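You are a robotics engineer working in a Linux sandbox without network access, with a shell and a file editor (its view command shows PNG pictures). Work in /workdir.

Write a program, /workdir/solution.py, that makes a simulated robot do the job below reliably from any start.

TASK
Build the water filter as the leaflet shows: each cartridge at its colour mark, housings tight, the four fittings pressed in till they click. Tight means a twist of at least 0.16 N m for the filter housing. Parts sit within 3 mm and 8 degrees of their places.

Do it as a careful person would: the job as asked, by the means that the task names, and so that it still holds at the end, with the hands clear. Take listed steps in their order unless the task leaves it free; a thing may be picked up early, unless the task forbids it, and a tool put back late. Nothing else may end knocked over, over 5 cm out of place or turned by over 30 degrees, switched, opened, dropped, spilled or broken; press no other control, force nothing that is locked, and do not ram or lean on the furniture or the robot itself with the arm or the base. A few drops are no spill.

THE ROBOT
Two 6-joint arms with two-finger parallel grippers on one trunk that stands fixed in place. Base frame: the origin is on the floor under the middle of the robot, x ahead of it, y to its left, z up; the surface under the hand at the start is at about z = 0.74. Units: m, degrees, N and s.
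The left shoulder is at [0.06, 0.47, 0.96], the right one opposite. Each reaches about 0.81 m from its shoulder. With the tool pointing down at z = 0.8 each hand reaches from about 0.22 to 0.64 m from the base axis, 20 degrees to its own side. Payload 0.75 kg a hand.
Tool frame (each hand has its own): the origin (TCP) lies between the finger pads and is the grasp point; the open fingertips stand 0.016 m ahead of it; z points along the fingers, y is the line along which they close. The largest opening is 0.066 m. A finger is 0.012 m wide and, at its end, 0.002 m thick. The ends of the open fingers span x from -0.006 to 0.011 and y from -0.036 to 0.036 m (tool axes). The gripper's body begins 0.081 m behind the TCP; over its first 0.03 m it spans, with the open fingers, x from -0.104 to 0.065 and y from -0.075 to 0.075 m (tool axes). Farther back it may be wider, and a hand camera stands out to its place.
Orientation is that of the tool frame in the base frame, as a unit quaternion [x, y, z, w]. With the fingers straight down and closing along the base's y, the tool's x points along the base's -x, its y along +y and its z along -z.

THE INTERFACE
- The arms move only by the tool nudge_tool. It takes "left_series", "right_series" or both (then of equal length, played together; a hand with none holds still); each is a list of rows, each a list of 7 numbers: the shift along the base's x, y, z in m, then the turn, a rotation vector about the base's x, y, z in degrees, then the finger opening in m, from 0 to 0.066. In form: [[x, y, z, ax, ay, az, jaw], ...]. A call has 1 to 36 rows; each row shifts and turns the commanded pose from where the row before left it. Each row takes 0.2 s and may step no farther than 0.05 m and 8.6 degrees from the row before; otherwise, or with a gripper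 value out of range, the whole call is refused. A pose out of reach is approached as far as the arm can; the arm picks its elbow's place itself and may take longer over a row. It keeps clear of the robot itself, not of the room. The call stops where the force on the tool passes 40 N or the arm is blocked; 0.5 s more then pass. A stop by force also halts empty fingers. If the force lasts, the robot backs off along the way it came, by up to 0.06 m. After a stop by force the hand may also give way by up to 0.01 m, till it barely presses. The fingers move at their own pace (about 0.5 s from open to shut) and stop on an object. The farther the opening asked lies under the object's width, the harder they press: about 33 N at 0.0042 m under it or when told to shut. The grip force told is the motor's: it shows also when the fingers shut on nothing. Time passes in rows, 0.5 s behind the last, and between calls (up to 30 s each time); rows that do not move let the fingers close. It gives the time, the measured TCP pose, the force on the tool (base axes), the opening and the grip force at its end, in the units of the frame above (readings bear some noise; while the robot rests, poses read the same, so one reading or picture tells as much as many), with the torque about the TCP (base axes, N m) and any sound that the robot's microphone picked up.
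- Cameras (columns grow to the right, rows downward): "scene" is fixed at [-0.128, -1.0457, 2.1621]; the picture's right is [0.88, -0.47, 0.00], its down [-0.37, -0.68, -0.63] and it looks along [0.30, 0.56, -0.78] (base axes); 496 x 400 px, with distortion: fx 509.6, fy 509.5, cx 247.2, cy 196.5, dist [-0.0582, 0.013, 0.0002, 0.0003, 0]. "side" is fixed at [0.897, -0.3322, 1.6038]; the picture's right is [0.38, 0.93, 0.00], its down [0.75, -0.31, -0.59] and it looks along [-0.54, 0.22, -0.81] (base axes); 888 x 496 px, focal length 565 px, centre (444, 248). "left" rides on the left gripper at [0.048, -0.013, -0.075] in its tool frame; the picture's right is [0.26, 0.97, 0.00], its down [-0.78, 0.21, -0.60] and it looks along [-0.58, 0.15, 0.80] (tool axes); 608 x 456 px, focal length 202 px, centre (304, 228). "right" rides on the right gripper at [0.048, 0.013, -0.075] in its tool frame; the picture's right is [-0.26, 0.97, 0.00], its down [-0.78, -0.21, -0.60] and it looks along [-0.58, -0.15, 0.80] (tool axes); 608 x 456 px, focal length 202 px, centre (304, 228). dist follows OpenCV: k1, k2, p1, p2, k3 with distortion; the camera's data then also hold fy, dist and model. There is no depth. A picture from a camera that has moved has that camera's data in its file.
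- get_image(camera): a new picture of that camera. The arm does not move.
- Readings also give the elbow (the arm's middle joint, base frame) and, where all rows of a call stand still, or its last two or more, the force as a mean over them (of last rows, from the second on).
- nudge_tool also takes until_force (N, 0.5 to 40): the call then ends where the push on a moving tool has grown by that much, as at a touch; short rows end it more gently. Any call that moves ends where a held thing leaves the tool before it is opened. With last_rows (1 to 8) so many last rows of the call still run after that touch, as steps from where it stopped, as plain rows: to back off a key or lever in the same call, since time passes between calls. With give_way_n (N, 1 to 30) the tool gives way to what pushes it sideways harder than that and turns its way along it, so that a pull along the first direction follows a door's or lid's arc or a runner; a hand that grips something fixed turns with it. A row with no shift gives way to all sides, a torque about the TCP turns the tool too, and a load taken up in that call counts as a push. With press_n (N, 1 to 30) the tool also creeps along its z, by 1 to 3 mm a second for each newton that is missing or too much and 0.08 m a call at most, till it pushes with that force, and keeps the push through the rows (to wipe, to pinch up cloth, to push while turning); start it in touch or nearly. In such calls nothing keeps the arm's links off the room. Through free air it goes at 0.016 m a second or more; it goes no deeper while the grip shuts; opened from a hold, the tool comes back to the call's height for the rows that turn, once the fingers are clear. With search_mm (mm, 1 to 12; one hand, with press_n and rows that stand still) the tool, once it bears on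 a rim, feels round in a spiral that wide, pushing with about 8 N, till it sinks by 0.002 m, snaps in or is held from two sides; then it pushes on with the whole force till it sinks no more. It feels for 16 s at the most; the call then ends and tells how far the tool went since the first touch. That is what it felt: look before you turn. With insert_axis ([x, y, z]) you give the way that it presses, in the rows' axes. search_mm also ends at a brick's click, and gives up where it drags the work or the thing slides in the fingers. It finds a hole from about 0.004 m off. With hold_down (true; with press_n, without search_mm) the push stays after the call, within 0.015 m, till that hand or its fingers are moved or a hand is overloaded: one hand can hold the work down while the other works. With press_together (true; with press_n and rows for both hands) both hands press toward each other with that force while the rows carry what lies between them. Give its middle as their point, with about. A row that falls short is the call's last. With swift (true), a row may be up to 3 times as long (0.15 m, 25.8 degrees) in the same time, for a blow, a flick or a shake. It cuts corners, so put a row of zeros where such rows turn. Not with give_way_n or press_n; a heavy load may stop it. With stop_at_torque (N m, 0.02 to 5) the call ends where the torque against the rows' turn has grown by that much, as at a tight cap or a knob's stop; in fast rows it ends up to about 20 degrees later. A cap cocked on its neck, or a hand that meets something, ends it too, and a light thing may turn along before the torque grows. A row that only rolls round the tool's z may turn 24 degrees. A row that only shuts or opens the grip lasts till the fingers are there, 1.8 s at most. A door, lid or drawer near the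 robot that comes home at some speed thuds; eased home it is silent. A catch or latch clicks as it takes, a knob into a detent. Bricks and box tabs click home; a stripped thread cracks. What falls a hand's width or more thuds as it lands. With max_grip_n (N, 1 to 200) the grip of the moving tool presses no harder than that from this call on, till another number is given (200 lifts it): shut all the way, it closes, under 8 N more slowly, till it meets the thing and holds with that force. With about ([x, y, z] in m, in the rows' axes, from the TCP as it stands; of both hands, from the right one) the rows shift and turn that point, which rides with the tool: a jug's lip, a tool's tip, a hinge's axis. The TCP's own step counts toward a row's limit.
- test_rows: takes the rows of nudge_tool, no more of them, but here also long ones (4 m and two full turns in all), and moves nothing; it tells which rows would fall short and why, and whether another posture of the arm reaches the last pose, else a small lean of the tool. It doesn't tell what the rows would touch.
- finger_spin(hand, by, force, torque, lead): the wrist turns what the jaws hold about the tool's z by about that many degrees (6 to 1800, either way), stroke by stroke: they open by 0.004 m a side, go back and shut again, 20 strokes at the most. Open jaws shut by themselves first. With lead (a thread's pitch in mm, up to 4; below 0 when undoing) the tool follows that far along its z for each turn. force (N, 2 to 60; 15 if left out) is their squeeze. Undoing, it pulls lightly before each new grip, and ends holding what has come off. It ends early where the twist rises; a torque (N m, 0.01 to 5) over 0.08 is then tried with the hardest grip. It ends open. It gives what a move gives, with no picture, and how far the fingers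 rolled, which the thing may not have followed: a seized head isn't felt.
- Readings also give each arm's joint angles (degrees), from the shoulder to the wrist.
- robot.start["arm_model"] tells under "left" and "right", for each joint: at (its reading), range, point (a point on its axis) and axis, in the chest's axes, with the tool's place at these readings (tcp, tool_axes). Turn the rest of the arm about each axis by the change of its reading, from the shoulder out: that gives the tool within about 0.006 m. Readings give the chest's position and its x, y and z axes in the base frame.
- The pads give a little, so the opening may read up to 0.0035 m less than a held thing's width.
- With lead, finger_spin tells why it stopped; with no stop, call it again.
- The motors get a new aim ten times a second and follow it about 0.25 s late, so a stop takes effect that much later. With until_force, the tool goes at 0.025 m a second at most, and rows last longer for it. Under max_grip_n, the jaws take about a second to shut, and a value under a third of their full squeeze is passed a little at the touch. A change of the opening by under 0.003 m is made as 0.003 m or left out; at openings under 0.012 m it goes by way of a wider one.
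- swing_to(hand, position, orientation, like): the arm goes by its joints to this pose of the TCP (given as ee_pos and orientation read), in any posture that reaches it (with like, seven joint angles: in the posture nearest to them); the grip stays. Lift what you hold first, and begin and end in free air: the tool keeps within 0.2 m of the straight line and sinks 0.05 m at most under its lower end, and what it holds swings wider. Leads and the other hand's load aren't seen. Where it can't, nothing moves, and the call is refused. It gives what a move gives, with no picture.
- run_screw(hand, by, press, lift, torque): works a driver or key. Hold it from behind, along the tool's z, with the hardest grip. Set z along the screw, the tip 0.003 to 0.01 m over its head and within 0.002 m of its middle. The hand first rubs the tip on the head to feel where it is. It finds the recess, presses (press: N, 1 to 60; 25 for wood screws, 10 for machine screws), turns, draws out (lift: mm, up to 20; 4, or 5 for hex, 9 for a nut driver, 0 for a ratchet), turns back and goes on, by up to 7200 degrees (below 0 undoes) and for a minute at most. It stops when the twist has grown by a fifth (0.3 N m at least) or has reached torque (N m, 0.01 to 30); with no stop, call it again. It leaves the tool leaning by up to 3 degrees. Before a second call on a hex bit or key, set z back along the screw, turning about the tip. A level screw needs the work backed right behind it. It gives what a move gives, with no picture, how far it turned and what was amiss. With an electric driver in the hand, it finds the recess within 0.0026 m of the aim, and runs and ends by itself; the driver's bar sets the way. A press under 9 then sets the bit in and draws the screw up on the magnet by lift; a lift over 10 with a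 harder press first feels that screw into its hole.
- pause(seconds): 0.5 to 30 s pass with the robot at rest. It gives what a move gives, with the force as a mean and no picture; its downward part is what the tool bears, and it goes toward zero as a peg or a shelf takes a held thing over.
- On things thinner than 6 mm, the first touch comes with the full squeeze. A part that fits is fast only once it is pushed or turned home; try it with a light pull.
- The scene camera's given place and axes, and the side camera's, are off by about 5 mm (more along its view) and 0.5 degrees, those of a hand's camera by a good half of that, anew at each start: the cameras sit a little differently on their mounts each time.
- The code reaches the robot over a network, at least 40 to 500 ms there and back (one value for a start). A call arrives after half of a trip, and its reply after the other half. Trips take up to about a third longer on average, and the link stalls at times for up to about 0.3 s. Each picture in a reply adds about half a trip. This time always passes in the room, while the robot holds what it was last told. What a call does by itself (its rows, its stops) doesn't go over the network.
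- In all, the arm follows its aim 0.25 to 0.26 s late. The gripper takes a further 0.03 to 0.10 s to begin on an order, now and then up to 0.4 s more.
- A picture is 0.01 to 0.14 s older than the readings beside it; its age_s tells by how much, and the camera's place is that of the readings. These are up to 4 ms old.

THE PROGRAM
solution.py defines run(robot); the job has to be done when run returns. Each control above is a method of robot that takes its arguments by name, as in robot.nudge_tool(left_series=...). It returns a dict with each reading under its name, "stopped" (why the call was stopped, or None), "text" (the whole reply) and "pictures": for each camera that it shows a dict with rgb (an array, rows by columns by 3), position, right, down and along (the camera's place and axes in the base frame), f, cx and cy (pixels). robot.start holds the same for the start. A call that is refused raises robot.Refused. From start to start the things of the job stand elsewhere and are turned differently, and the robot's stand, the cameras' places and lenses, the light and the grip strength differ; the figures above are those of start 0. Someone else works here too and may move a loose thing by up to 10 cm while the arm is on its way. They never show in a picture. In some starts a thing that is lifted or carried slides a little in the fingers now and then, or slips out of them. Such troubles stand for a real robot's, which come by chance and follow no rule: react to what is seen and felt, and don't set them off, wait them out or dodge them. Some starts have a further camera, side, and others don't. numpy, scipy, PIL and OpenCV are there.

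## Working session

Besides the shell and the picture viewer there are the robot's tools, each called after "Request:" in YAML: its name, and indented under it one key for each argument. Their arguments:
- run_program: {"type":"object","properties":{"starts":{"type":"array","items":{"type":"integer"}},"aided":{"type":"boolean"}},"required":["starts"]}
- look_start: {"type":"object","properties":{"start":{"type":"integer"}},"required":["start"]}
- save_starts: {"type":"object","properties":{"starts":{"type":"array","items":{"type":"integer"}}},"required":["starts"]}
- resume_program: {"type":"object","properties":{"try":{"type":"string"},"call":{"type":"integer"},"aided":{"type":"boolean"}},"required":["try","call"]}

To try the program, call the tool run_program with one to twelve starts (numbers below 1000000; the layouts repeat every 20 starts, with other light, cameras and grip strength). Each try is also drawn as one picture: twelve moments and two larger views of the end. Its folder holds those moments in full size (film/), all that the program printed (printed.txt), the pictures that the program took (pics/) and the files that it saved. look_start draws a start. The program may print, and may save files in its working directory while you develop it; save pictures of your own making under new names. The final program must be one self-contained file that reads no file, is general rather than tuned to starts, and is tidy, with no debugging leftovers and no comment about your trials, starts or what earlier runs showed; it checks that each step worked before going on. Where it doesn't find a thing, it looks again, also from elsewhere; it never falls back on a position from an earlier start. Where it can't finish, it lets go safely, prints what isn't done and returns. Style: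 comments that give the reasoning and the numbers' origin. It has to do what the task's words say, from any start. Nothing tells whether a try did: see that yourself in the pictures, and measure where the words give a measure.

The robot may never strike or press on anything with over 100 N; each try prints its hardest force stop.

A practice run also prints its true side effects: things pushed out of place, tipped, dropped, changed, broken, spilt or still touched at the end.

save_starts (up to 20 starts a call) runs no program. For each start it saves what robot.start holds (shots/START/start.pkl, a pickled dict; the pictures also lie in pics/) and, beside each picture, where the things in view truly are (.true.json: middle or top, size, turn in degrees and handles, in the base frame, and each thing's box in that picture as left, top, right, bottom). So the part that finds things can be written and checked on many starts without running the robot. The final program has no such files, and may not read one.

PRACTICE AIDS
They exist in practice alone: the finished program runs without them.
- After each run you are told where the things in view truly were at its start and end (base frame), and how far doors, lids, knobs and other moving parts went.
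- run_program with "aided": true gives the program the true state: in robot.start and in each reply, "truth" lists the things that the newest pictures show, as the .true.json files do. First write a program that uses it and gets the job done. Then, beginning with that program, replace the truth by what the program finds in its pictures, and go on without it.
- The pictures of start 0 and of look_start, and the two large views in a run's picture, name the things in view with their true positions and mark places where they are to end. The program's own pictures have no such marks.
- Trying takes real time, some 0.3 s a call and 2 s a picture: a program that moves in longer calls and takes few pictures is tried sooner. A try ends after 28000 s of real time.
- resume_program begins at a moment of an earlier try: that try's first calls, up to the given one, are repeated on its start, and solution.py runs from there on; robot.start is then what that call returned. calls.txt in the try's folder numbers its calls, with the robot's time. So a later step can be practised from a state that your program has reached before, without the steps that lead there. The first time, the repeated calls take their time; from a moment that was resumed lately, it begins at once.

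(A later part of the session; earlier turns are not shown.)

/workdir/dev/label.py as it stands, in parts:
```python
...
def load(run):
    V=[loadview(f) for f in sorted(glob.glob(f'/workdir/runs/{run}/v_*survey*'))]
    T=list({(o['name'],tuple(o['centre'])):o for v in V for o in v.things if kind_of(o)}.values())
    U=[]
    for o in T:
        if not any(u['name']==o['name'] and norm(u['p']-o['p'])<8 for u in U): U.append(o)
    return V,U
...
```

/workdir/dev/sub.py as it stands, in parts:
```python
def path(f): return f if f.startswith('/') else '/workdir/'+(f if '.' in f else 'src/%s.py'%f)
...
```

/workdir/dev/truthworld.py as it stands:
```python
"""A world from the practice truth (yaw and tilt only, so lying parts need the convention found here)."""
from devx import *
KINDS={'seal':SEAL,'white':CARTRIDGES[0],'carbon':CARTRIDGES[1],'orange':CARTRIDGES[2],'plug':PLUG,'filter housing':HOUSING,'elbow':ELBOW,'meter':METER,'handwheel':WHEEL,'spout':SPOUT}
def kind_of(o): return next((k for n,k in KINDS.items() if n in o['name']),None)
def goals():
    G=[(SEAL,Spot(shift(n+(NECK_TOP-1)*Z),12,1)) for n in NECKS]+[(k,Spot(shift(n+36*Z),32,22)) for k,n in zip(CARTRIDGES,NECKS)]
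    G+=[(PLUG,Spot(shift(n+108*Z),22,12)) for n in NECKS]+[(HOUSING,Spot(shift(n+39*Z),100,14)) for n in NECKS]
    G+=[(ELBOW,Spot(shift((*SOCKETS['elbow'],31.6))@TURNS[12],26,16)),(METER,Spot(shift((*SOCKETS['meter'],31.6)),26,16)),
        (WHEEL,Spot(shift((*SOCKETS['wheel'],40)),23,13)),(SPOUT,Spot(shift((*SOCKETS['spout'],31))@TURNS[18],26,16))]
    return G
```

View /workdir/runs/038_start168/film.png

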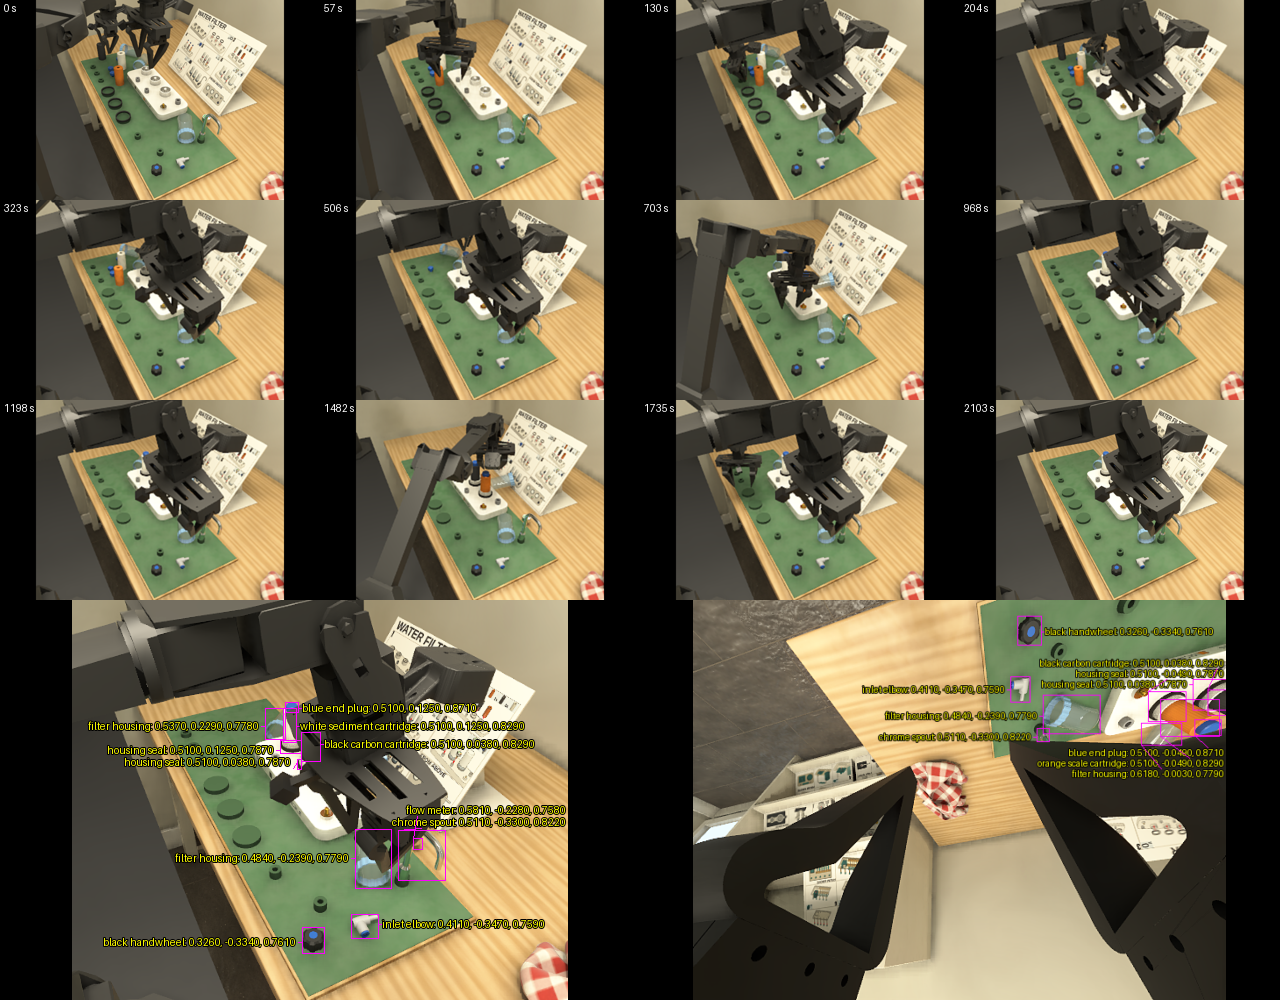

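```bash
cd /workdir && for f in runs/03[3-7]_start*/log.txt; do sed -n '/STEP spo14/,/DONE spo14/p' $f | awk -v f=$(basename $(dirname $f)) '/route spout/{if(!r)r=$6" "$7" "$8} /hold w/{if(!h)h=$4} /push 1.5/{n++} /TROUBLE/{t++} END{if(r)print f,r,h,"taps",n,"troubles",t+0}'; done; grep -n "    def handle" -A28 solution.py; grep -n "^def fit" -A42 solution.py; grep -n "^ARCH" -B1 -A3 solution.py;  grep -n "^def doubt" -A8 solution.py; grep -n "^PAD\|^MOUNTS" -A2 solution.py; grep -n "    def hold(\|    def slid\|    def regard\|    def holds\|    def mount\|    def grip(" -A9 solution.py; cat dev/pack.py | head -40
```

```text
033_start80 right row 193 w7.5 taps 2 troubles 0
033_start81 right row 158 w8.7 taps 1 troubles 0
033_start85 right row 158 w8.7 taps 1 troubles 0
033_start99 right row 141 w8.7 taps 6 troubles 0
034_start100 right row 176 w8.6 taps 1 troubles 0
034_start101 right row 158 w8.6 taps 1 troubles 0
034_start102 right row 177 w8.6 taps 1 troubles 0
034_start104 right row 157 w8.7 taps 1 troubles 0
035_start122 right row 158 w8.7 taps 1 troubles 0
035_start123 right row 158 w8.7 taps 2 troubles 0
035_start127 right row 158 w8.6 taps 1 troubles 0
035_start129 right row 158 w8.7 taps 1 troubles 0
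035_start133 right row 158 w8.7 taps 1 troubles 0
035_start134 right row 159 w8.7 taps 1 troubles 0
035_start135 right row 158 w8.7 taps 1 troubles 0
035_start136 right row 141 w8.7 taps 4 troubles 0
035_start137 right row 156 w8.5 taps 2 troubles 0
035_start138 right row 158 w8.6 taps 1 troubles 0
035_start139 right row 193 w8.9 taps 3 troubles 0
036_start201 right row 158 w8.6 taps 1 troubles 0
036_start202 right row 177 w8.7 taps 1 troubles 0
036_start203 right row 156 w8.6 taps 1 troubles 0
036_start207 right row 158 w8.6 taps 1 troubles 0
036_start209 right row 158 w8.6 taps 1 troubles 0
036_start212 right row 176 w8.6 taps 1 troubles 0
036_start213 right row 158 w8.6 taps 2 troubles 0
036_start216 right row 157 w8.8 taps 1 troubles 0
037_start140 right row 159 w8.6 taps 1 troubles 0
037_start141 right row 158 w8.6 taps 1 troubles 0
037_start143 right row 159 w8.7 taps 1 troubles 0
037_start144 right row 158 w8.7 taps 1 troubles 0
037_start145 right row 158 w8.5 taps 1 troubles 0
037_start149 right row 141 w8.6 taps 1 troubles 0
037_start150 right row 193 w8.3 taps 1 troubles 0
037_start151 right row 159 w8.7 taps 1 troubles 0
037_start152 right row 158 w8.6 taps 1 troubles 0
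037_start155 right row 158 w8.6 taps 1 troubles 0
037_start157 right row 142 w8.3 taps 1 troubles 0
037_start158 right row 102 w5.8 taps 22 troubles 1
560:    def handle(self, width, frame, half, heights, depths, turns=TURNS[:1], weight=0.0, cost=0.0):
561-        """Adds grasps across a stretch of a frame's z: at these heights, so far towards the fingertips, at any lean.
562-
563-        A short line of contact costs more, and so does a heavy part's lever: either lets it pivot in the pads.
564-        """
565-        stretch = carry(frame, np.linspace(-half, half, 41)[:, None] * Z)
566-        rows = []
567-        for height, depth, lean, azimuth in product(heights, depths, range(0, 360, 15), turns):
568-            grasp = frame @ shift(height * Z) @ azimuth @ turn(Y, lean * DEG) @ shift(-PAD - depth * Z)
569-            x, _, z = carry(invert(grasp), stretch).T
570-            touch = (z < 15.5) & (z > -14) & (x < 10) & (x > np.maximum(-2 - (15 - z) / 3, -7))
571-            length = touch.mean() * 2 * half
572-            if length > min(7, half):
573-                lever = norm(stretch[touch].mean(0) - self.shape.middle)
574-                back = np.clip(22 - carry(invert(grasp), self.shape.skin)[:, 2].min(), 35, 75)
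575-                rows.append((grasp, width, min(width + 14, OPEN), back,
576-                             cost + (10 / length) ** 2 + weight * ((lever / 20) ** 2 + depth / 9) + (depth / 13) ** 6))
577-        grasps, _, jaw, back, _ = map(np.array, zip(*rows))
578-        fits = np.ones(len(rows), bool)
579-        for share, opening, room in ((0, width, -0.7), (0, jaw, 2), (0.25, jaw, 2), (0.5, jaw, 2), (0.75, jaw, 2)):
580-            centres, radii = hand_balls(grasps @ shift(-share * back[:, None] * Z), opening)
581-            fits &= (self.shape.distance(centres) - radii).min(1) > room
582-        return self.add([row for row, good in zip(rows, fits) if good])
583-
584-
585-def wall_grasp(lean, side):
586-    """A seal is pinched by the upper 4.5 mm of its wall, so that the rest can go over a neck.
587-
588-    It centres itself on the pinch, which lies towards the lower corner of a leaning fingertip.
1449:def fit(world, views, part, prior, spread, sizes, creases=False):
1450-    """Moves a pose till the part's outline lies on edges that have its colour inside; sizes are how far (mm) to look.
1451-
1452-    Gives the share of the outline that fits, the pose and its covariance.
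1453-    """
1454-    pose, lenient = prior, [COLOURS.index('chrome'), COLOURS.index('clear')]
1455-    for size in sizes:
1456-        rows = []
1457-        for view in views:
1458-            points, along, outward, colours = part.shape.outline(carry(invert(pose), view.eye), creases)
1459-            points = carry(pose, points)
1460-            seen = view.sees(points, world, [part])
1461-            if seen.sum() > 4:
1462-                scale = view.focal[0] / norm(points[seen] - view.eye).mean()
1463-                pixels, normal, gain = view.across(points[seen], spin(pose, along[seen]), spin(pose, outward[seen]))
1464-                steps, values = profiles(view.image, pixels, normal, max(int(size * scale), 1) + 3)
1465-                strength = norm(2 * gaussian_filter1d(np.sqrt(values), 1.5, axis=1, order=1)) / 0.04
1466-                tints = profiles(view.tints, pixels, normal, steps[-1] + 2)[1]
1467-                like = likeness(tints, colours[seen, None])
1468-                gate = (0.15 + 0.85 * like[:, :-8]) * (1 - 0.4 * like[:, 8:])
1469-                # Chrome and clear walls have no colour to go by, only the plain ground outside them.
1470-                plain = likeness(tints[:, 8:], backing(view, world, pixels)[:, None])
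1471-                gate = np.where(np.isin(colours[seen, None], lenient), 0.35 + 0.65 * plain, gate)
1472-                gate[colours[seen] < 0] = 0.8
1473-                found, weight = peaks(steps, strength, gate)
1474-                unit_size = max(scale * size / 2.5, 1)
1475-                rows.append((found / unit_size, weight, np.c_[gain, np.cross(points[seen] - place(pose), gain)] / unit_size))
1476-        if not rows:
1477-            return 0.0, prior, spread
1478-        columns = [np.concatenate(column) for column in zip(*rows)]
1479-        _, x, information, matched = align(*columns, difference(prior, pose), spread, (1.5, 1), 300 * (size > 4))
1480-        pose = moved(pose, x)
1481-    return matched.sum() / (len(matched) + 5), pose, np.linalg.inv(information / 3 + np.linalg.inv(spread))
1482-
1483-
1484-def judge(world, evidence, part, guess, spread, sizes):
1485-    """Fits a part near a guess. Gives (quality, pose, covariance); quality adds up its outline's fit and its colours'."""
1486-    middle = carry(guess, part.shape.middle)
1487-    views = sorted((one.view for one in evidence if one.view.shows(middle, -30)), key=lambda view: norm(view.eye - middle))[:5]
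1488-    _, pose, spread = fit(world, views, part, guess, spread, sizes)
1489-    share = fit(world, views, part, pose, spread / 99, (1.8,), creases=True)[0]
1490-    overlap = -world.distance(carry(pose, part.shape.skin), without=[part], limit=0).min()
1491-    return share + colour_score(evidence, part.shape, pose[None])[0] - 0.1 * max(overlap - 2.5, 0), pose, spread
634-
635:ARCH = [(0, 38), (0, 112), (2.2, 123), (8.4, 132), (17.6, 138.3), (31.5, 141), (45.4, 138.3), (54.6, 132), (60.8, 123), (63, 106)]
636-SPOUT = Kind('spout', Shape([disc('chrome', 5.3, 0, 17, (1, 0)), disc('chrome', 9, 16, 42, (0, 4))] + bend('chrome', 5, ARCH), 6),
637-             [(UPRIGHT, None), (SIDEWAYS @ TURNS[6], 12), (SIDEWAYS @ TURNS[18], 12)], TURNS[:1], SPOUT_HOLDERS)
638-# Chrome slides in the pads at about the force that clicks it in, so the spout is held just above its shoulder.
1442:def doubt(frame, pose, shifts, turns):
1443-    """The covariance of a pose that may have shifted along a frame's axes and turned (degrees) about them."""
1444-    slope = block_diag(frame[:3, :3], frame[:3, :3])
1445-    slope[:3, 3:] = np.cross(frame[:3, :3].T, place(pose) - place(frame)).T
1446-    return slope @ np.diag(np.r_[shifts, np.array(turns) * DEG] ** 2) @ slope.T
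1447-
1448-
1449-def fit(world, views, part, prior, spread, sizes, creases=False):
1450-    """Moves a pose till the part's outline lies on edges that have its colour inside; sizes are how far (mm) to look.
526:PAD = np.array([3.0, 0, 0])                                            # the pads' centre line passes here
527-FINGERTIP = np.array([3.4, 0, 16])
528-TURNS = turn(Z, np.arange(24) * 15 * DEG)
--
750:MOUNTS = {'left': axes((0.2569, 0.9664, -0.0005), (-0.7753, 0.2058, -0.597), (-0.5769, 0.1538, 0.8022), (48.5, -13.0, -74.0)),
751-          'right': axes((-0.256, 0.9667, -0.0005), (-0.7754, -0.2055, -0.5971), (-0.5773, -0.1525, 0.8022), (48.1, 12.8, -74.6))}
752-# What may be wrong in the readings, as standard deviations: six joint zeros, the camera's place and turn on
696:    def slide(self, slip):
697-        """Gives the manifold, with all that is fitted to it, another shift (x, y) and turn."""
698-        pose = shift((*slip[:2], 0)) @ about(PIVOT, Z, slip[2])
699-        for thing in self.riders + [part for part in self.parts if part.fitted]:
700-            thing.pose = pose @ invert(self.manifold) @ thing.pose
701-        self.manifold, self.slip = pose, slip
702-
703-    def jolt(self, by):
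704-        """The manifold may have slipped by about so much."""
705-        self.slip_spread = self.slip_spread + np.diag([by, by, by / 120]) ** 2
--
794:    def mount(self, errors=None):
795-        return moved(MOUNTS[self.name], (self.errors if errors is None else errors)[6:12])
796-
797-    def camera(self, q, errors):
798-        return self.base(errors) @ forward(q + errors[:6]) @ self.mount(errors)
799-
800-    def joints(self, tool):
801-        return wrap(inverse(invert(self.base()) @ tool) - self.errors[:6])
802-
803-    def clearance(self, tools, jaw, without, limit):
--
1009:    def grip(self, jaw):
1010-        """The next move first brings the fingers to this opening; they may begin 0.4 s late."""
1011-        self.jaw = float(np.clip(jaw, 0, OPEN))
1012-        self.queue([inverse(self.aim)] * 3)
1013-
1014:    def holds(self, width):
1015-        """Whether the fingers have shut on something of this width; the pads give by up to 3.5 mm."""
1016-        return max(width - 5, 1.5) < self.width < width + 2.5
1017-
1018:    def hold(self, part):
1019-        """From now on the part goes with the hand: as it was taken, till a picture tells better."""
1020-        self.part = part
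1021-        self.taken = self.held = invert(self.tool()) @ part.pose
1022-
1023:    def slid(self, pose):
1024-        """The held part turns out to be here. The spout's round tube may then have rolled in the pads, too."""
1025-        self.part.pose = pose
1026-        self.part.oriented &= self.part.kind is not SPOUT
1027-        self.hold(self.part)
1028-
1029:    def regard(self, turned):
1030-        """Counts the held part as so turned in its own frame."""
1031-        self.taken, self.held = self.taken @ turned, self.held @ turned
1032-        self.take(self.reply)
1033-
1034-
1035-# ------------------------------------------------------------------ planning
1036-class Blocked(Trouble):
1037-    """There is no room for a part or the hand that takes it."""
1038-
"""pack.py CAP : one self-contained practice file, the program with its logging harness."""
import sys
out='import sys,types\n'
for m in ('lib','devx','truthworld','hx'):
    src=open('/workdir/dev/%s.py'%m).read().replace("sys.path.insert(0,'/workdir/dev')\n",'')
    if m=='lib': src="import os\nos.environ['OMP_NUM_THREADS']=os.environ['OPENBLAS_NUM_THREADS']='1'\n"+src
    out+='sys.modules[%r]=types.ModuleType(%r); exec(compile(%r,%r,"exec"),sys.modules[%r].__dict__)\n'%(m,m,src,m+'.py',m)
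out+="def run(robot):\n    sys.modules['hx'].whole(robot,%s)\n"%sys.argv[1]
open('/workdir/solution.py','w').write(out)
```

```bash
cd /workdir && python3 - <<'E'
import glob,cv2,numpy as np,json,os
rows=[]
def crop(p,t):
    im=cv2.imread(p); im=cv2.resize(im[0:456,200:400],(250,570),interpolation=cv2.INTER_CUBIC); cv2.putText(im,t,(3,560),0,0.6,(0,255,255),2); return im
for s,ns in ((160,(588,592,597,614)),(166,(568,570,576,580,588)),(179,(618,620,624,644))):
    for n in ns: rows.append(crop(glob.glob(f'runs/038_start{s}/pics/{n:03d}_*.png')[0],f'{s} #{n}'))
# the hover pictures of good runs: highest-numbered picture with the camera near the spout socket and low
for s,(x,y) in ((162,(.511,-.103)),(167,(.510,-.053)),(173,(.557,-.05)),(174,(.56,-.153)),(176,(.559,-.102)),(163,(.61,-.248))):
    ps=sorted(glob.glob(f'runs/038_start{s}/pics/*_right.png')+glob.glob(f'runs/038_start{s}/pics/*_left.png'))[-16:]
    print(s,[(os.path.basename(p)[:5],[round((a-b)*1000) for a,b in zip(json.load(open(p[:-3]+'json'))['position'],(x,y,.74))]) for p in ps])
rows.append(rows[0]*0)
cv2.imwrite('spoutfail2.png',np.vstack([np.hstack(rows[i:i+7]) for i in (0,7)]))
E
```

```text
162 [('486_r', [-125, -80, 115]), ('492_r', [-133, -65, 112]), ('494_r', [-130, 117, 143]), ('500_r', [-130, 118, 125]), ('505_r', [-40, -135, 242]), ('507_r', [52, -238, 241]), ('509_r', [-91, -215, 219]), ('511_r', [-51, -62, 191]), ('513_r', [-135, -148, 144]), ('521_r', [-82, -142, 118]), ('523_r', [-69, 43, 157]), ('526_r', [-66, 42, 128]), ('534_r', [-103, -144, 149]), ('539_r', [-108, -149, 145]), ('542_r', [-27, 5, 176]), ('545_r', [-27, 6, 156])]
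167 [('469_r', [-132, -132, 167]), ('475_r', [-140, -147, 164]), ('477_r', [-65, 150, 192]), ('481_r', [-61, 147, 169]), ('487_r', [-16, -175, 253]), ('489_r', [-46, -105, 244]), ('492_r', [-95, -158, 219]), ('494_r', [54, -287, 189]), ('497_r', [-141, -127, 142]), ('502_r', [-87, -124, 115]), ('504_r', [-76, 54, 157]), ('510_r', [-74, 54, 128]), ('516_r', [-146, -202, 143]), ('521_r', [-163, -203, 140]), ('523_r', [-55, 32, 184]), ('527_r', [-54, 32, 165])]
173 [('514_r', [-152, -38, 87]), ('519_r', [-136, -57, 90]), ('521_r', [-133, 95, 122]), ('527_r', [-132, 93, 103]), ('535_r', [-54, -162, 246]), ('537_r', [-10, -256, 235]), ('539_r', [-53, -58, 191]), ('541_r', [-132, -165, 192]), ('543_r', [-150, -157, 99]), ('549_r', [-94, -149, 92]), ('551_r', [-81, 45, 136]), ('554_r', [-79, 45, 107]), ('562_r', [-185, -19, 148]), ('569_r', [-199, -7, 147]), ('572_r', [-51, 16, 181]), ('576_r', [-51, 16, 162])]
174 [('501_r', [-157, -187, 113]), ('507_r', [-171, -175, 112]), ('509_r', [-131, 122, 142]), ('512_r', [-130, 119, 124]), ('519_r', [-36, -130, 244]), ('521_r', [12, -243, 230]), ('523_r', [-50, -53, 195]), ('526_r', [-120, -185, 196]), ('528_r', [-131, -145, 143]), ('535_r', [-79, -138, 117]), ('537_r', [-71, 49, 159]), ('541_r', [-68, 48, 128]), ('548_r', [-184, 68, 98]), ('552_r', [-176, 83, 94]), ('554_r', [-123, 3, 131]), ('561_r', [-122, 3, 118])]
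176 [('533_r', [-173, -61, 78]), ('537_r', [-163, -85, 79]), ('540_r', [-64, 111, 200]), ('546_r', [-64, 108, 178]), ('551_r', [17, -175, 256]), ('553_r', [-100, -162, 224]), ('555_r', [-14, -254, 237]), ('557_r', [-79, -72, 188]), ('559_r', [-159, -153, 98]), ('567_r', [-103, -146, 88]), ('569_r', [-85, 49, 132]), ('573_r', [-84, 46, 102]), ('581_r', [-184, 49, 133]), ('585_r', [-157, 50, 137]), ('587_r', [-79, 17, 172]), ('591_r', [-81, 16, 154])]
163 [('628_r', [-151, 34, 139]), ('634_r', [-148, 43, 132]), ('636_r', [-121, 154, 166]), ('640_r', [-122, 153, 145]), ('645_r', [-39, -143, 240]), ('647_r', [17, -263, 244]), ('649_r', [-53, -68, 188]), ('651_r', [-96, -235, 214]), ('653_r', [-127, -203, 143]), ('659_r', [-80, -179, 117]), ('661_r', [-70, 15, 158]), ('664_r', [-69, 15, 129]), ('672_r', [-76, -147, 141]), ('676_r', [-64, -162, 139]), ('678_r', [-57, 9, 175]), ('682_r', [-57, 8, 155])]
```

View /workdir/spoutfail2.png

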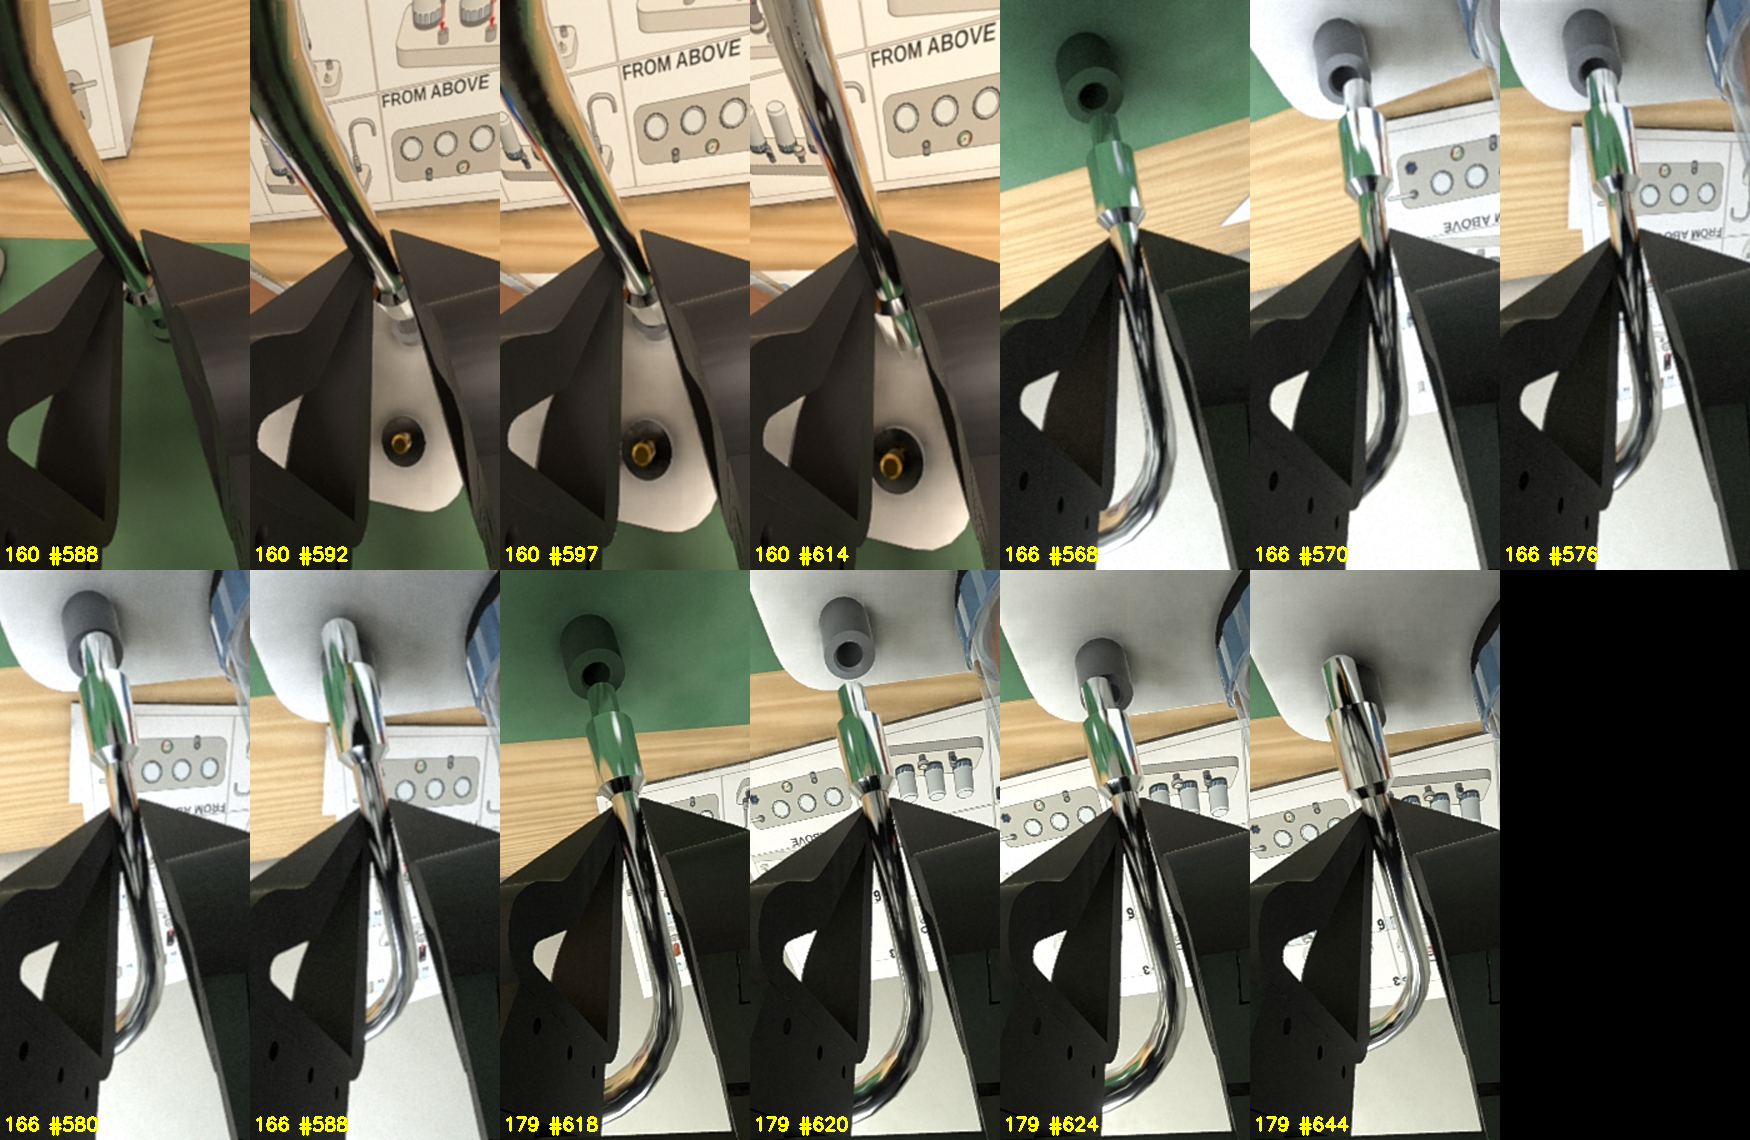

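```bash
cd /workdir && grep -n "^class World" -A26 solution.py | head -50; grep -n "^class View" -A62 solution.py; grep -n "^def backing" -A14 solution.py; grep -n "^def balance" -A16 solution.py;  grep -n "^def camera_pose" -A5 solution.py; grep -n "^class Part" -A16 solution.py; grep -n "^class Job" -A60 solution.py; grep -n "^def register" -A6 solution.py; sed -n 1,200p dev/hx.py | grep -n "def whole" -A32
```

```text
685:class World:
686-    """Everything that a hand or a part can run into, in the work frame."""
687-
688-    def __init__(self, stand):
689-        self.stand, self.parts, self.rng = stand, [], np.random.default_rng(0)
690-        self.riders, self.stands = fixtures()
691-        self.fixtures = self.riders + self.stands
692-        self.manifold, self.slip, self.slip_spread = np.eye(4), np.zeros(3), np.zeros((3, 3))
693-        self.jolt(0.1)
694-        self.leaflet = shift((330, -12, TABLE)) @ turn(Y, LEAFLET[2])      # its lower edge's middle, till it is seen
695-
696-    def slide(self, slip):
697-        """Gives the manifold, with all that is fitted to it, another shift (x, y) and turn."""
698-        pose = shift((*slip[:2], 0)) @ about(PIVOT, Z, slip[2])
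699-        for thing in self.riders + [part for part in self.parts if part.fitted]:
700-            thing.pose = pose @ invert(self.manifold) @ thing.pose
701-        self.manifold, self.slip = pose, slip
702-
703-    def jolt(self, by):
704-        """The manifold may have slipped by about so much."""
705-        self.slip_spread = self.slip_spread + np.diag([by, by, by / 120]) ** 2
706-
707-    def loosen(self, point):
708-        """After a pop: the fitting next to this point has come out of its catch."""
709-        fittings = [part for part in self.parts if part.fitted and part.kind in FITTINGS]
710-        if fittings:
711-            min(fittings, key=lambda part: part.shape.distance(carry(invert(part.pose), point[None]))[0]).fitted = False
166:class View:
167-    """A picture and the pose of its camera (x right, y down, z along the view)."""
168-
169-    def __init__(self, picture, pose):
170-        self.pose = pose
171-        self.image = picture['rgb'].astype(np.float32) / 255
172-        self.size = np.array(self.image.shape[1::-1])
173-        self.focal = np.array([picture['f'], picture.get('fy', picture['f'])])
174-        self.centre = np.array([picture['cx'], picture['cy']]) - 0.5      # pixel indices count from their middles
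175-        self.dist = np.array(picture.get('dist', np.zeros(5)), float)
176-        self.fingers = np.zeros((0, 3)), np.zeros(0)                    # balls that stand in the view
177-        self.tints = self.backdrop = None
178-
179-    @property
180-    def eye(self):
181-        return place(self.pose)
182-
183-    def move(self, pose):
184-        """Gives the camera another pose; the fingers go with it."""
185-        self.fingers = carry(pose @ invert(self.pose), self.fingers[0]), self.fingers[1]
186-        self.pose = pose
187-
188-    def project(self, points):
189-        x, y, z = np.tensordot(self.pose[:3, :3].T, points - self.eye, (1, -1))
190-        scale = 1 / np.maximum(z, 1e-3)
191-        if self.dist.any():
192-            r2 = np.minimum((x * x + y * y) * scale ** 2, 2)
193-            scale = scale * (1 + r2 * (self.dist[0] + r2 * self.dist[1]))
194-        return np.stack([x * scale * self.focal[0] + self.centre[0], y * scale * self.focal[1] + self.centre[1]], -1)
195-
196-    def rays(self, pixels):
197-        bent = flat = (pixels - self.centre) / self.focal
198-        for _ in range(3):
199-            r2 = np.minimum(dot(flat, flat), 2)[..., None]
200-            flat = bent / (1 + r2 * (self.dist[0] + r2 * self.dist[1]))
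201-        return unit(np.concatenate([flat, np.ones_like(flat[..., :1])], -1) @ self.pose[:3, :3].T)
202-
203-    def at_height(self, pixels, z):
204-        rays = self.rays(pixels)
205-        return self.eye + rays * ((z - self.eye[2]) / np.minimum(rays[..., 2], -1e-3))[..., None]
206-
207-    def shows(self, points, border=3):
208-        pixels = self.project(points)
209-        return ((pixels > border) & (pixels < self.size - 1 - border)).all(-1)
210-
211-    def sees(self, points, world=None, without=()):
212-        """Which points are in the picture and not behind the fingers or another thing."""
213-        centres, radii = self.fingers
214-        reach, rays = norm(points - self.eye), unit(points - self.eye)
215-        depth = np.minimum(rays @ (centres - self.eye).T, reach[..., None])
216-        passing = dot(centres - self.eye, centres - self.eye) - depth * (2 * rays @ (centres - self.eye).T - depth)
217-        seen = self.shows(points) & (passing > (radii + 2) ** 2).all(-1)
218-        if world:
219-            steps = np.minimum(RAY[2:], reach[seen, None])[..., None]
220-            seen[seen] = world.distance(points[seen, None] - rays[seen, None] * steps, 0, without, 0.1).min(1) > -1
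221-        return seen
222-
223-    def across(self, points, along, outward):
224-        """Pixels of edge points, their outward normals, and how far they move along these per mm."""
225-        pixels = self.project(points)
226-        slope = np.stack([(self.project(points + 0.1 * axis) - pixels) / 0.1 for axis in (X, Y, Z)], -1)
227-        tangent = unit(np.einsum('nij,nj->ni', slope, along))
228-        normal = tangent[:, ::-1] * [-1, 1]
1341:def backing(view, world, pixels):
1342-    """The colour of the bare ground behind pixels."""
1343-    ground = view.at_height(pixels, 0)
1344-    deck = np.minimum(world.block(ground), world.block(view.at_height(pixels, DECK), np.inf)) < 0
1345-    return np.select([deck, slab(ground, BOARD, 0, 1) < 0], [COLOURS.index('white'), COLOURS.index('board')], COLOURS.index('wood'))
1346-
1347-
1348-def backdrop(view, world):
1349-    """For every other pixel: where its ray meets the board's level, how unlike the bare ground it looks, its weight."""
1350-    pixels = np.stack(np.meshgrid(*(np.arange(0, size, 2.0) for size in view.size)), -1)
1351-    ground, sheet = view.at_height(pixels, 0), invert(world.leaflet)
1352-    eye, local = carry(sheet, view.eye), carry(sheet, ground)
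1353-    through = eye + (local - eye) * (eye[0] / np.minimum(eye[0] - local[..., :1], -1e-3))
1354-    leaflet = (local[..., 0] > -9) & (np.abs(through[..., 1]) < LEAFLET[0] / 2 + 4)
1355-    known = (ground[..., 0] > -62) & (norm(ground[..., :2]) < 700) & ~leaflet      # the table's front edge is at -70
1326:def balance(view, world, gain):
1327-    """Gives the view its tints. The gain that it returns serves for a later view that shows too little board."""
1328-    points = np.stack(np.broadcast_arrays(np.arange(-33, 245, 14.0)[:, None], np.arange(-410, 411, 14.0), 0), -1).reshape(-1, 3)
1329-    points = points[(world.block(points, np.inf) > 3) & (norm(points - view.eye) < 500)]
1330-    image = cv2.GaussianBlur(view.image, (0, 0), 0.6)
1331-    colours = sample(image, view.project(points)[None])[0][view.sees(points, world)]
1332-    colours = colours[colours[:, 1] > 1.08 * colours[:, ::2].max(1)]
1333-    if len(colours) > 20:
1334-        gain = GREEN / np.median(colours, axis=0)
1335-    logs = np.log(image * np.float32(gain) + 0.03)
1336-    view.tints = np.dstack([logs[..., 0] - logs[..., 1], logs[..., 2] - logs[..., 1], logs.mean(2)])
1337-    view.tints[image.min(2) > 0.88] = 0.02, -0.07, -0.05                # clipped: white, whatever the cast
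1338-    return gain
1339-
1340-
1341-def backing(view, world, pixels):
1342-    """The colour of the bare ground behind pixels."""
234:def camera_pose(picture):
235-    return axes(picture['right'], picture['down'], picture['along'], np.array(picture['position']) * 1000)
236-
237-
238-def sample(image, pixels):
239-    flat = np.clip(pixels, -10, 5000).astype(np.float32).reshape(-1, pixels.shape[-2], 2)
653:class Part(Thing):
654-    def __init__(self, kind, pose):
655-        super().__init__(kind.shape, pose)
656-        self.kind, self.spread, self.quality = kind, np.eye(6), -1.0
657-        self.lost = self.verified = self.fitted = False
658-        self.misses = 0                                                 # how often it was not where it seemed to be
659-        self.vain = []                                                  # the fingers' directions in grasps that got stuck
660-        self.oriented = kind not in (METER, SPOUT)                      # their turn takes a look from above
661-        self.turned, self.tight = 0.0, kind is not HOUSING              # how far a housing is screwed on
662-
663-
664-def fixtures():
665-    """What stands on the manifold, and what on the board."""
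666-    def upright(at, *pieces):
667-        return Thing(Shape(pieces, 20), shift((*at[:2], 0)))
668-    return ([upright(at, disc('white', 23, DECK, NECK_TOP, bore=19.8), disc('white', 5.8, DECK, 58)) for at in NECKS]
669-            + [upright(SOCKETS[name], disc('white', radius, DECK, 47.5, bore=radius - 5))
1769:class Job:
1770-    def __init__(self, robot):
1771-        fixed = [name for name in robot.start['pictures'] if name not in SIDES]
1772-        pictures = [robot.start['pictures'][name] for name in fixed]
1773-        for _ in range(3):
1774-            stand, share = find_board([View(picture, camera_pose(picture)) for picture in pictures])
1775-            if share > 0.4:
1776-                break
1777-            pictures = [robot.get_image(camera=name)['pictures'][name] for name in fixed]
1778-        else:
1779-            raise Trouble('the board is not in sight')
1780-        self.world, self.deadline = World(stand), robot.start['time'] + TIME_LIMIT
1781-        self.faults = Trouble, robot.Refused, ValueError                # the last: a fit or a choice with nothing to go on
1782-        self.arms = [Arm(robot, name, self.world) for name in SIDES]
1783-
1784-    def park(self, *arms):
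1785-        for arm in arms:
1786-            if np.abs(arm.q - PARK).max() > 3 * DEG:
1787-                travel(arm, arm.tool(PARK))
1788-
1789-    def clear(self, arm):
1790-        """One arm works at a time; the other waits in front of its shoulder."""
1791-        self.park(*[other for other in self.arms if other is not arm])
1792-
1793-    def move(self, arm, tool):
1794-        if arm.reply['time'] > self.deadline:
1795-            self.deadline = np.inf                                      # what is left is the safe retreat
1796-            raise TimeoutError('it is taking too long')
1797-        self.clear(arm)
1798-        travel(arm, tool)
1799-
1800-    # -- finding the parts
1801-    def survey(self):
1802-        """Calibrates both arms and finds the leaflet, the marks and every part."""
1803-        views, world = [], self.world
1804-        for arm in self.arms:
1805-            arm.sight_fingers(arm.look())
1806-            arm.follow(np.linspace(arm.q, PARK, 30)[1:])
1807-        for arm in self.arms:
1808-            for pose in SURVEY:
1809-                arm.follow(np.linspace(arm.q, arm.joints(outlook(arm, *pose)), 30)[1:])
1810-                views.append(arm.look())
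1811-                arm.sight_fingers(views[-1])
1812-            arm.follow(np.linspace(arm.q, PARK, 30)[1:])
1813-        find_leaflet(world, views)
1814-        for kind in STOCK:
1815-            world.parts.append(Part(kind, shift(-999 * Z)))
1816-            self.seek(world.parts[-1], views, zone=workspace)
1817-        for part in world.parts:
1818-            if part.quality < 0.9:
1819-                self.seek(part, views, [part.pose], workspace)
1820-            if part.quality < SURE:
1821-                part.lost, part.misses = True, 2
1822-        for part in world.parts:
1823-            with suppress(Trouble):                                     # it may show once other parts are out of the way
1824-                if part.lost:
1825-                    self.hunt(part)
1826-        closer = islice(self.looks((MANIFOLD[0][0] - 30, 55, 0)), 5)
1827-        while not read_marks(world, views):
1828-            views.append(next(closer, None))
1829-            if not views[-1]:
347:def register(view, world, spread, stages):
348-    """Moves the view's camera, and the manifold, till the landmarks fit. Gives the information and the share that fit."""
349-    step, facing, loose = LANDMARKS[3:]
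350-    prior, slip, spread = view.pose, world.slip, block_diag(spread, world.slip_spread)
351-    for span, widths, tries in stages:
352-        points, along, outward = (np.where(loose[:, None], move(world.manifold, column), column)
353-                                  for move, column in zip((carry, spin, spin), LANDMARKS))
133:def whole(robot,seconds):
134-    """The real run(), logged."""
135-    install(); cap(seconds); S.count=0; S.tag='survey'
136-    def before(j,kind,*a): S.tag='%s%d'%(kind.name[:3],S.count); S.t0=S.R.t
137-    def after(r,j,*a):
138-        S.count+=1
139-        if S.count<=16 or S.R.t>S.t0: L('DONE',S.tag,'in %.0f'%(S.R.t-S.t0)); checkpoint(j,str(S.count))
140-    hookup(lib.Job,'do',after,before); hookup(lib.Job,'survey',lambda r,j:checkpoint(j,'0'))
141-    lib.print=lambda *a:(L('PRINT',*a),print(*a))
142-    try: lib.run(begin(robot))
143-    except Late: L('LATE')
144-    except Exception: L('ABORT',traceback.format_exc())
145-    L('END cpu %.0f wall %.0f'%(time.process_time(),time.time()-T0))
146-_install=install
147-def install():
148-    _install()
149-    hookup(lib,'draw',lambda r,a:L('  drew',r,'calls',S.R.n-S.n0,'F',a.reply[a.name+'_contact_force'],'off',f1(place(a.tool())-S.p0)),lambda a:(setattr(S,'n0',S.R.n),setattr(S,'p0',place(a.tool()))))
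```

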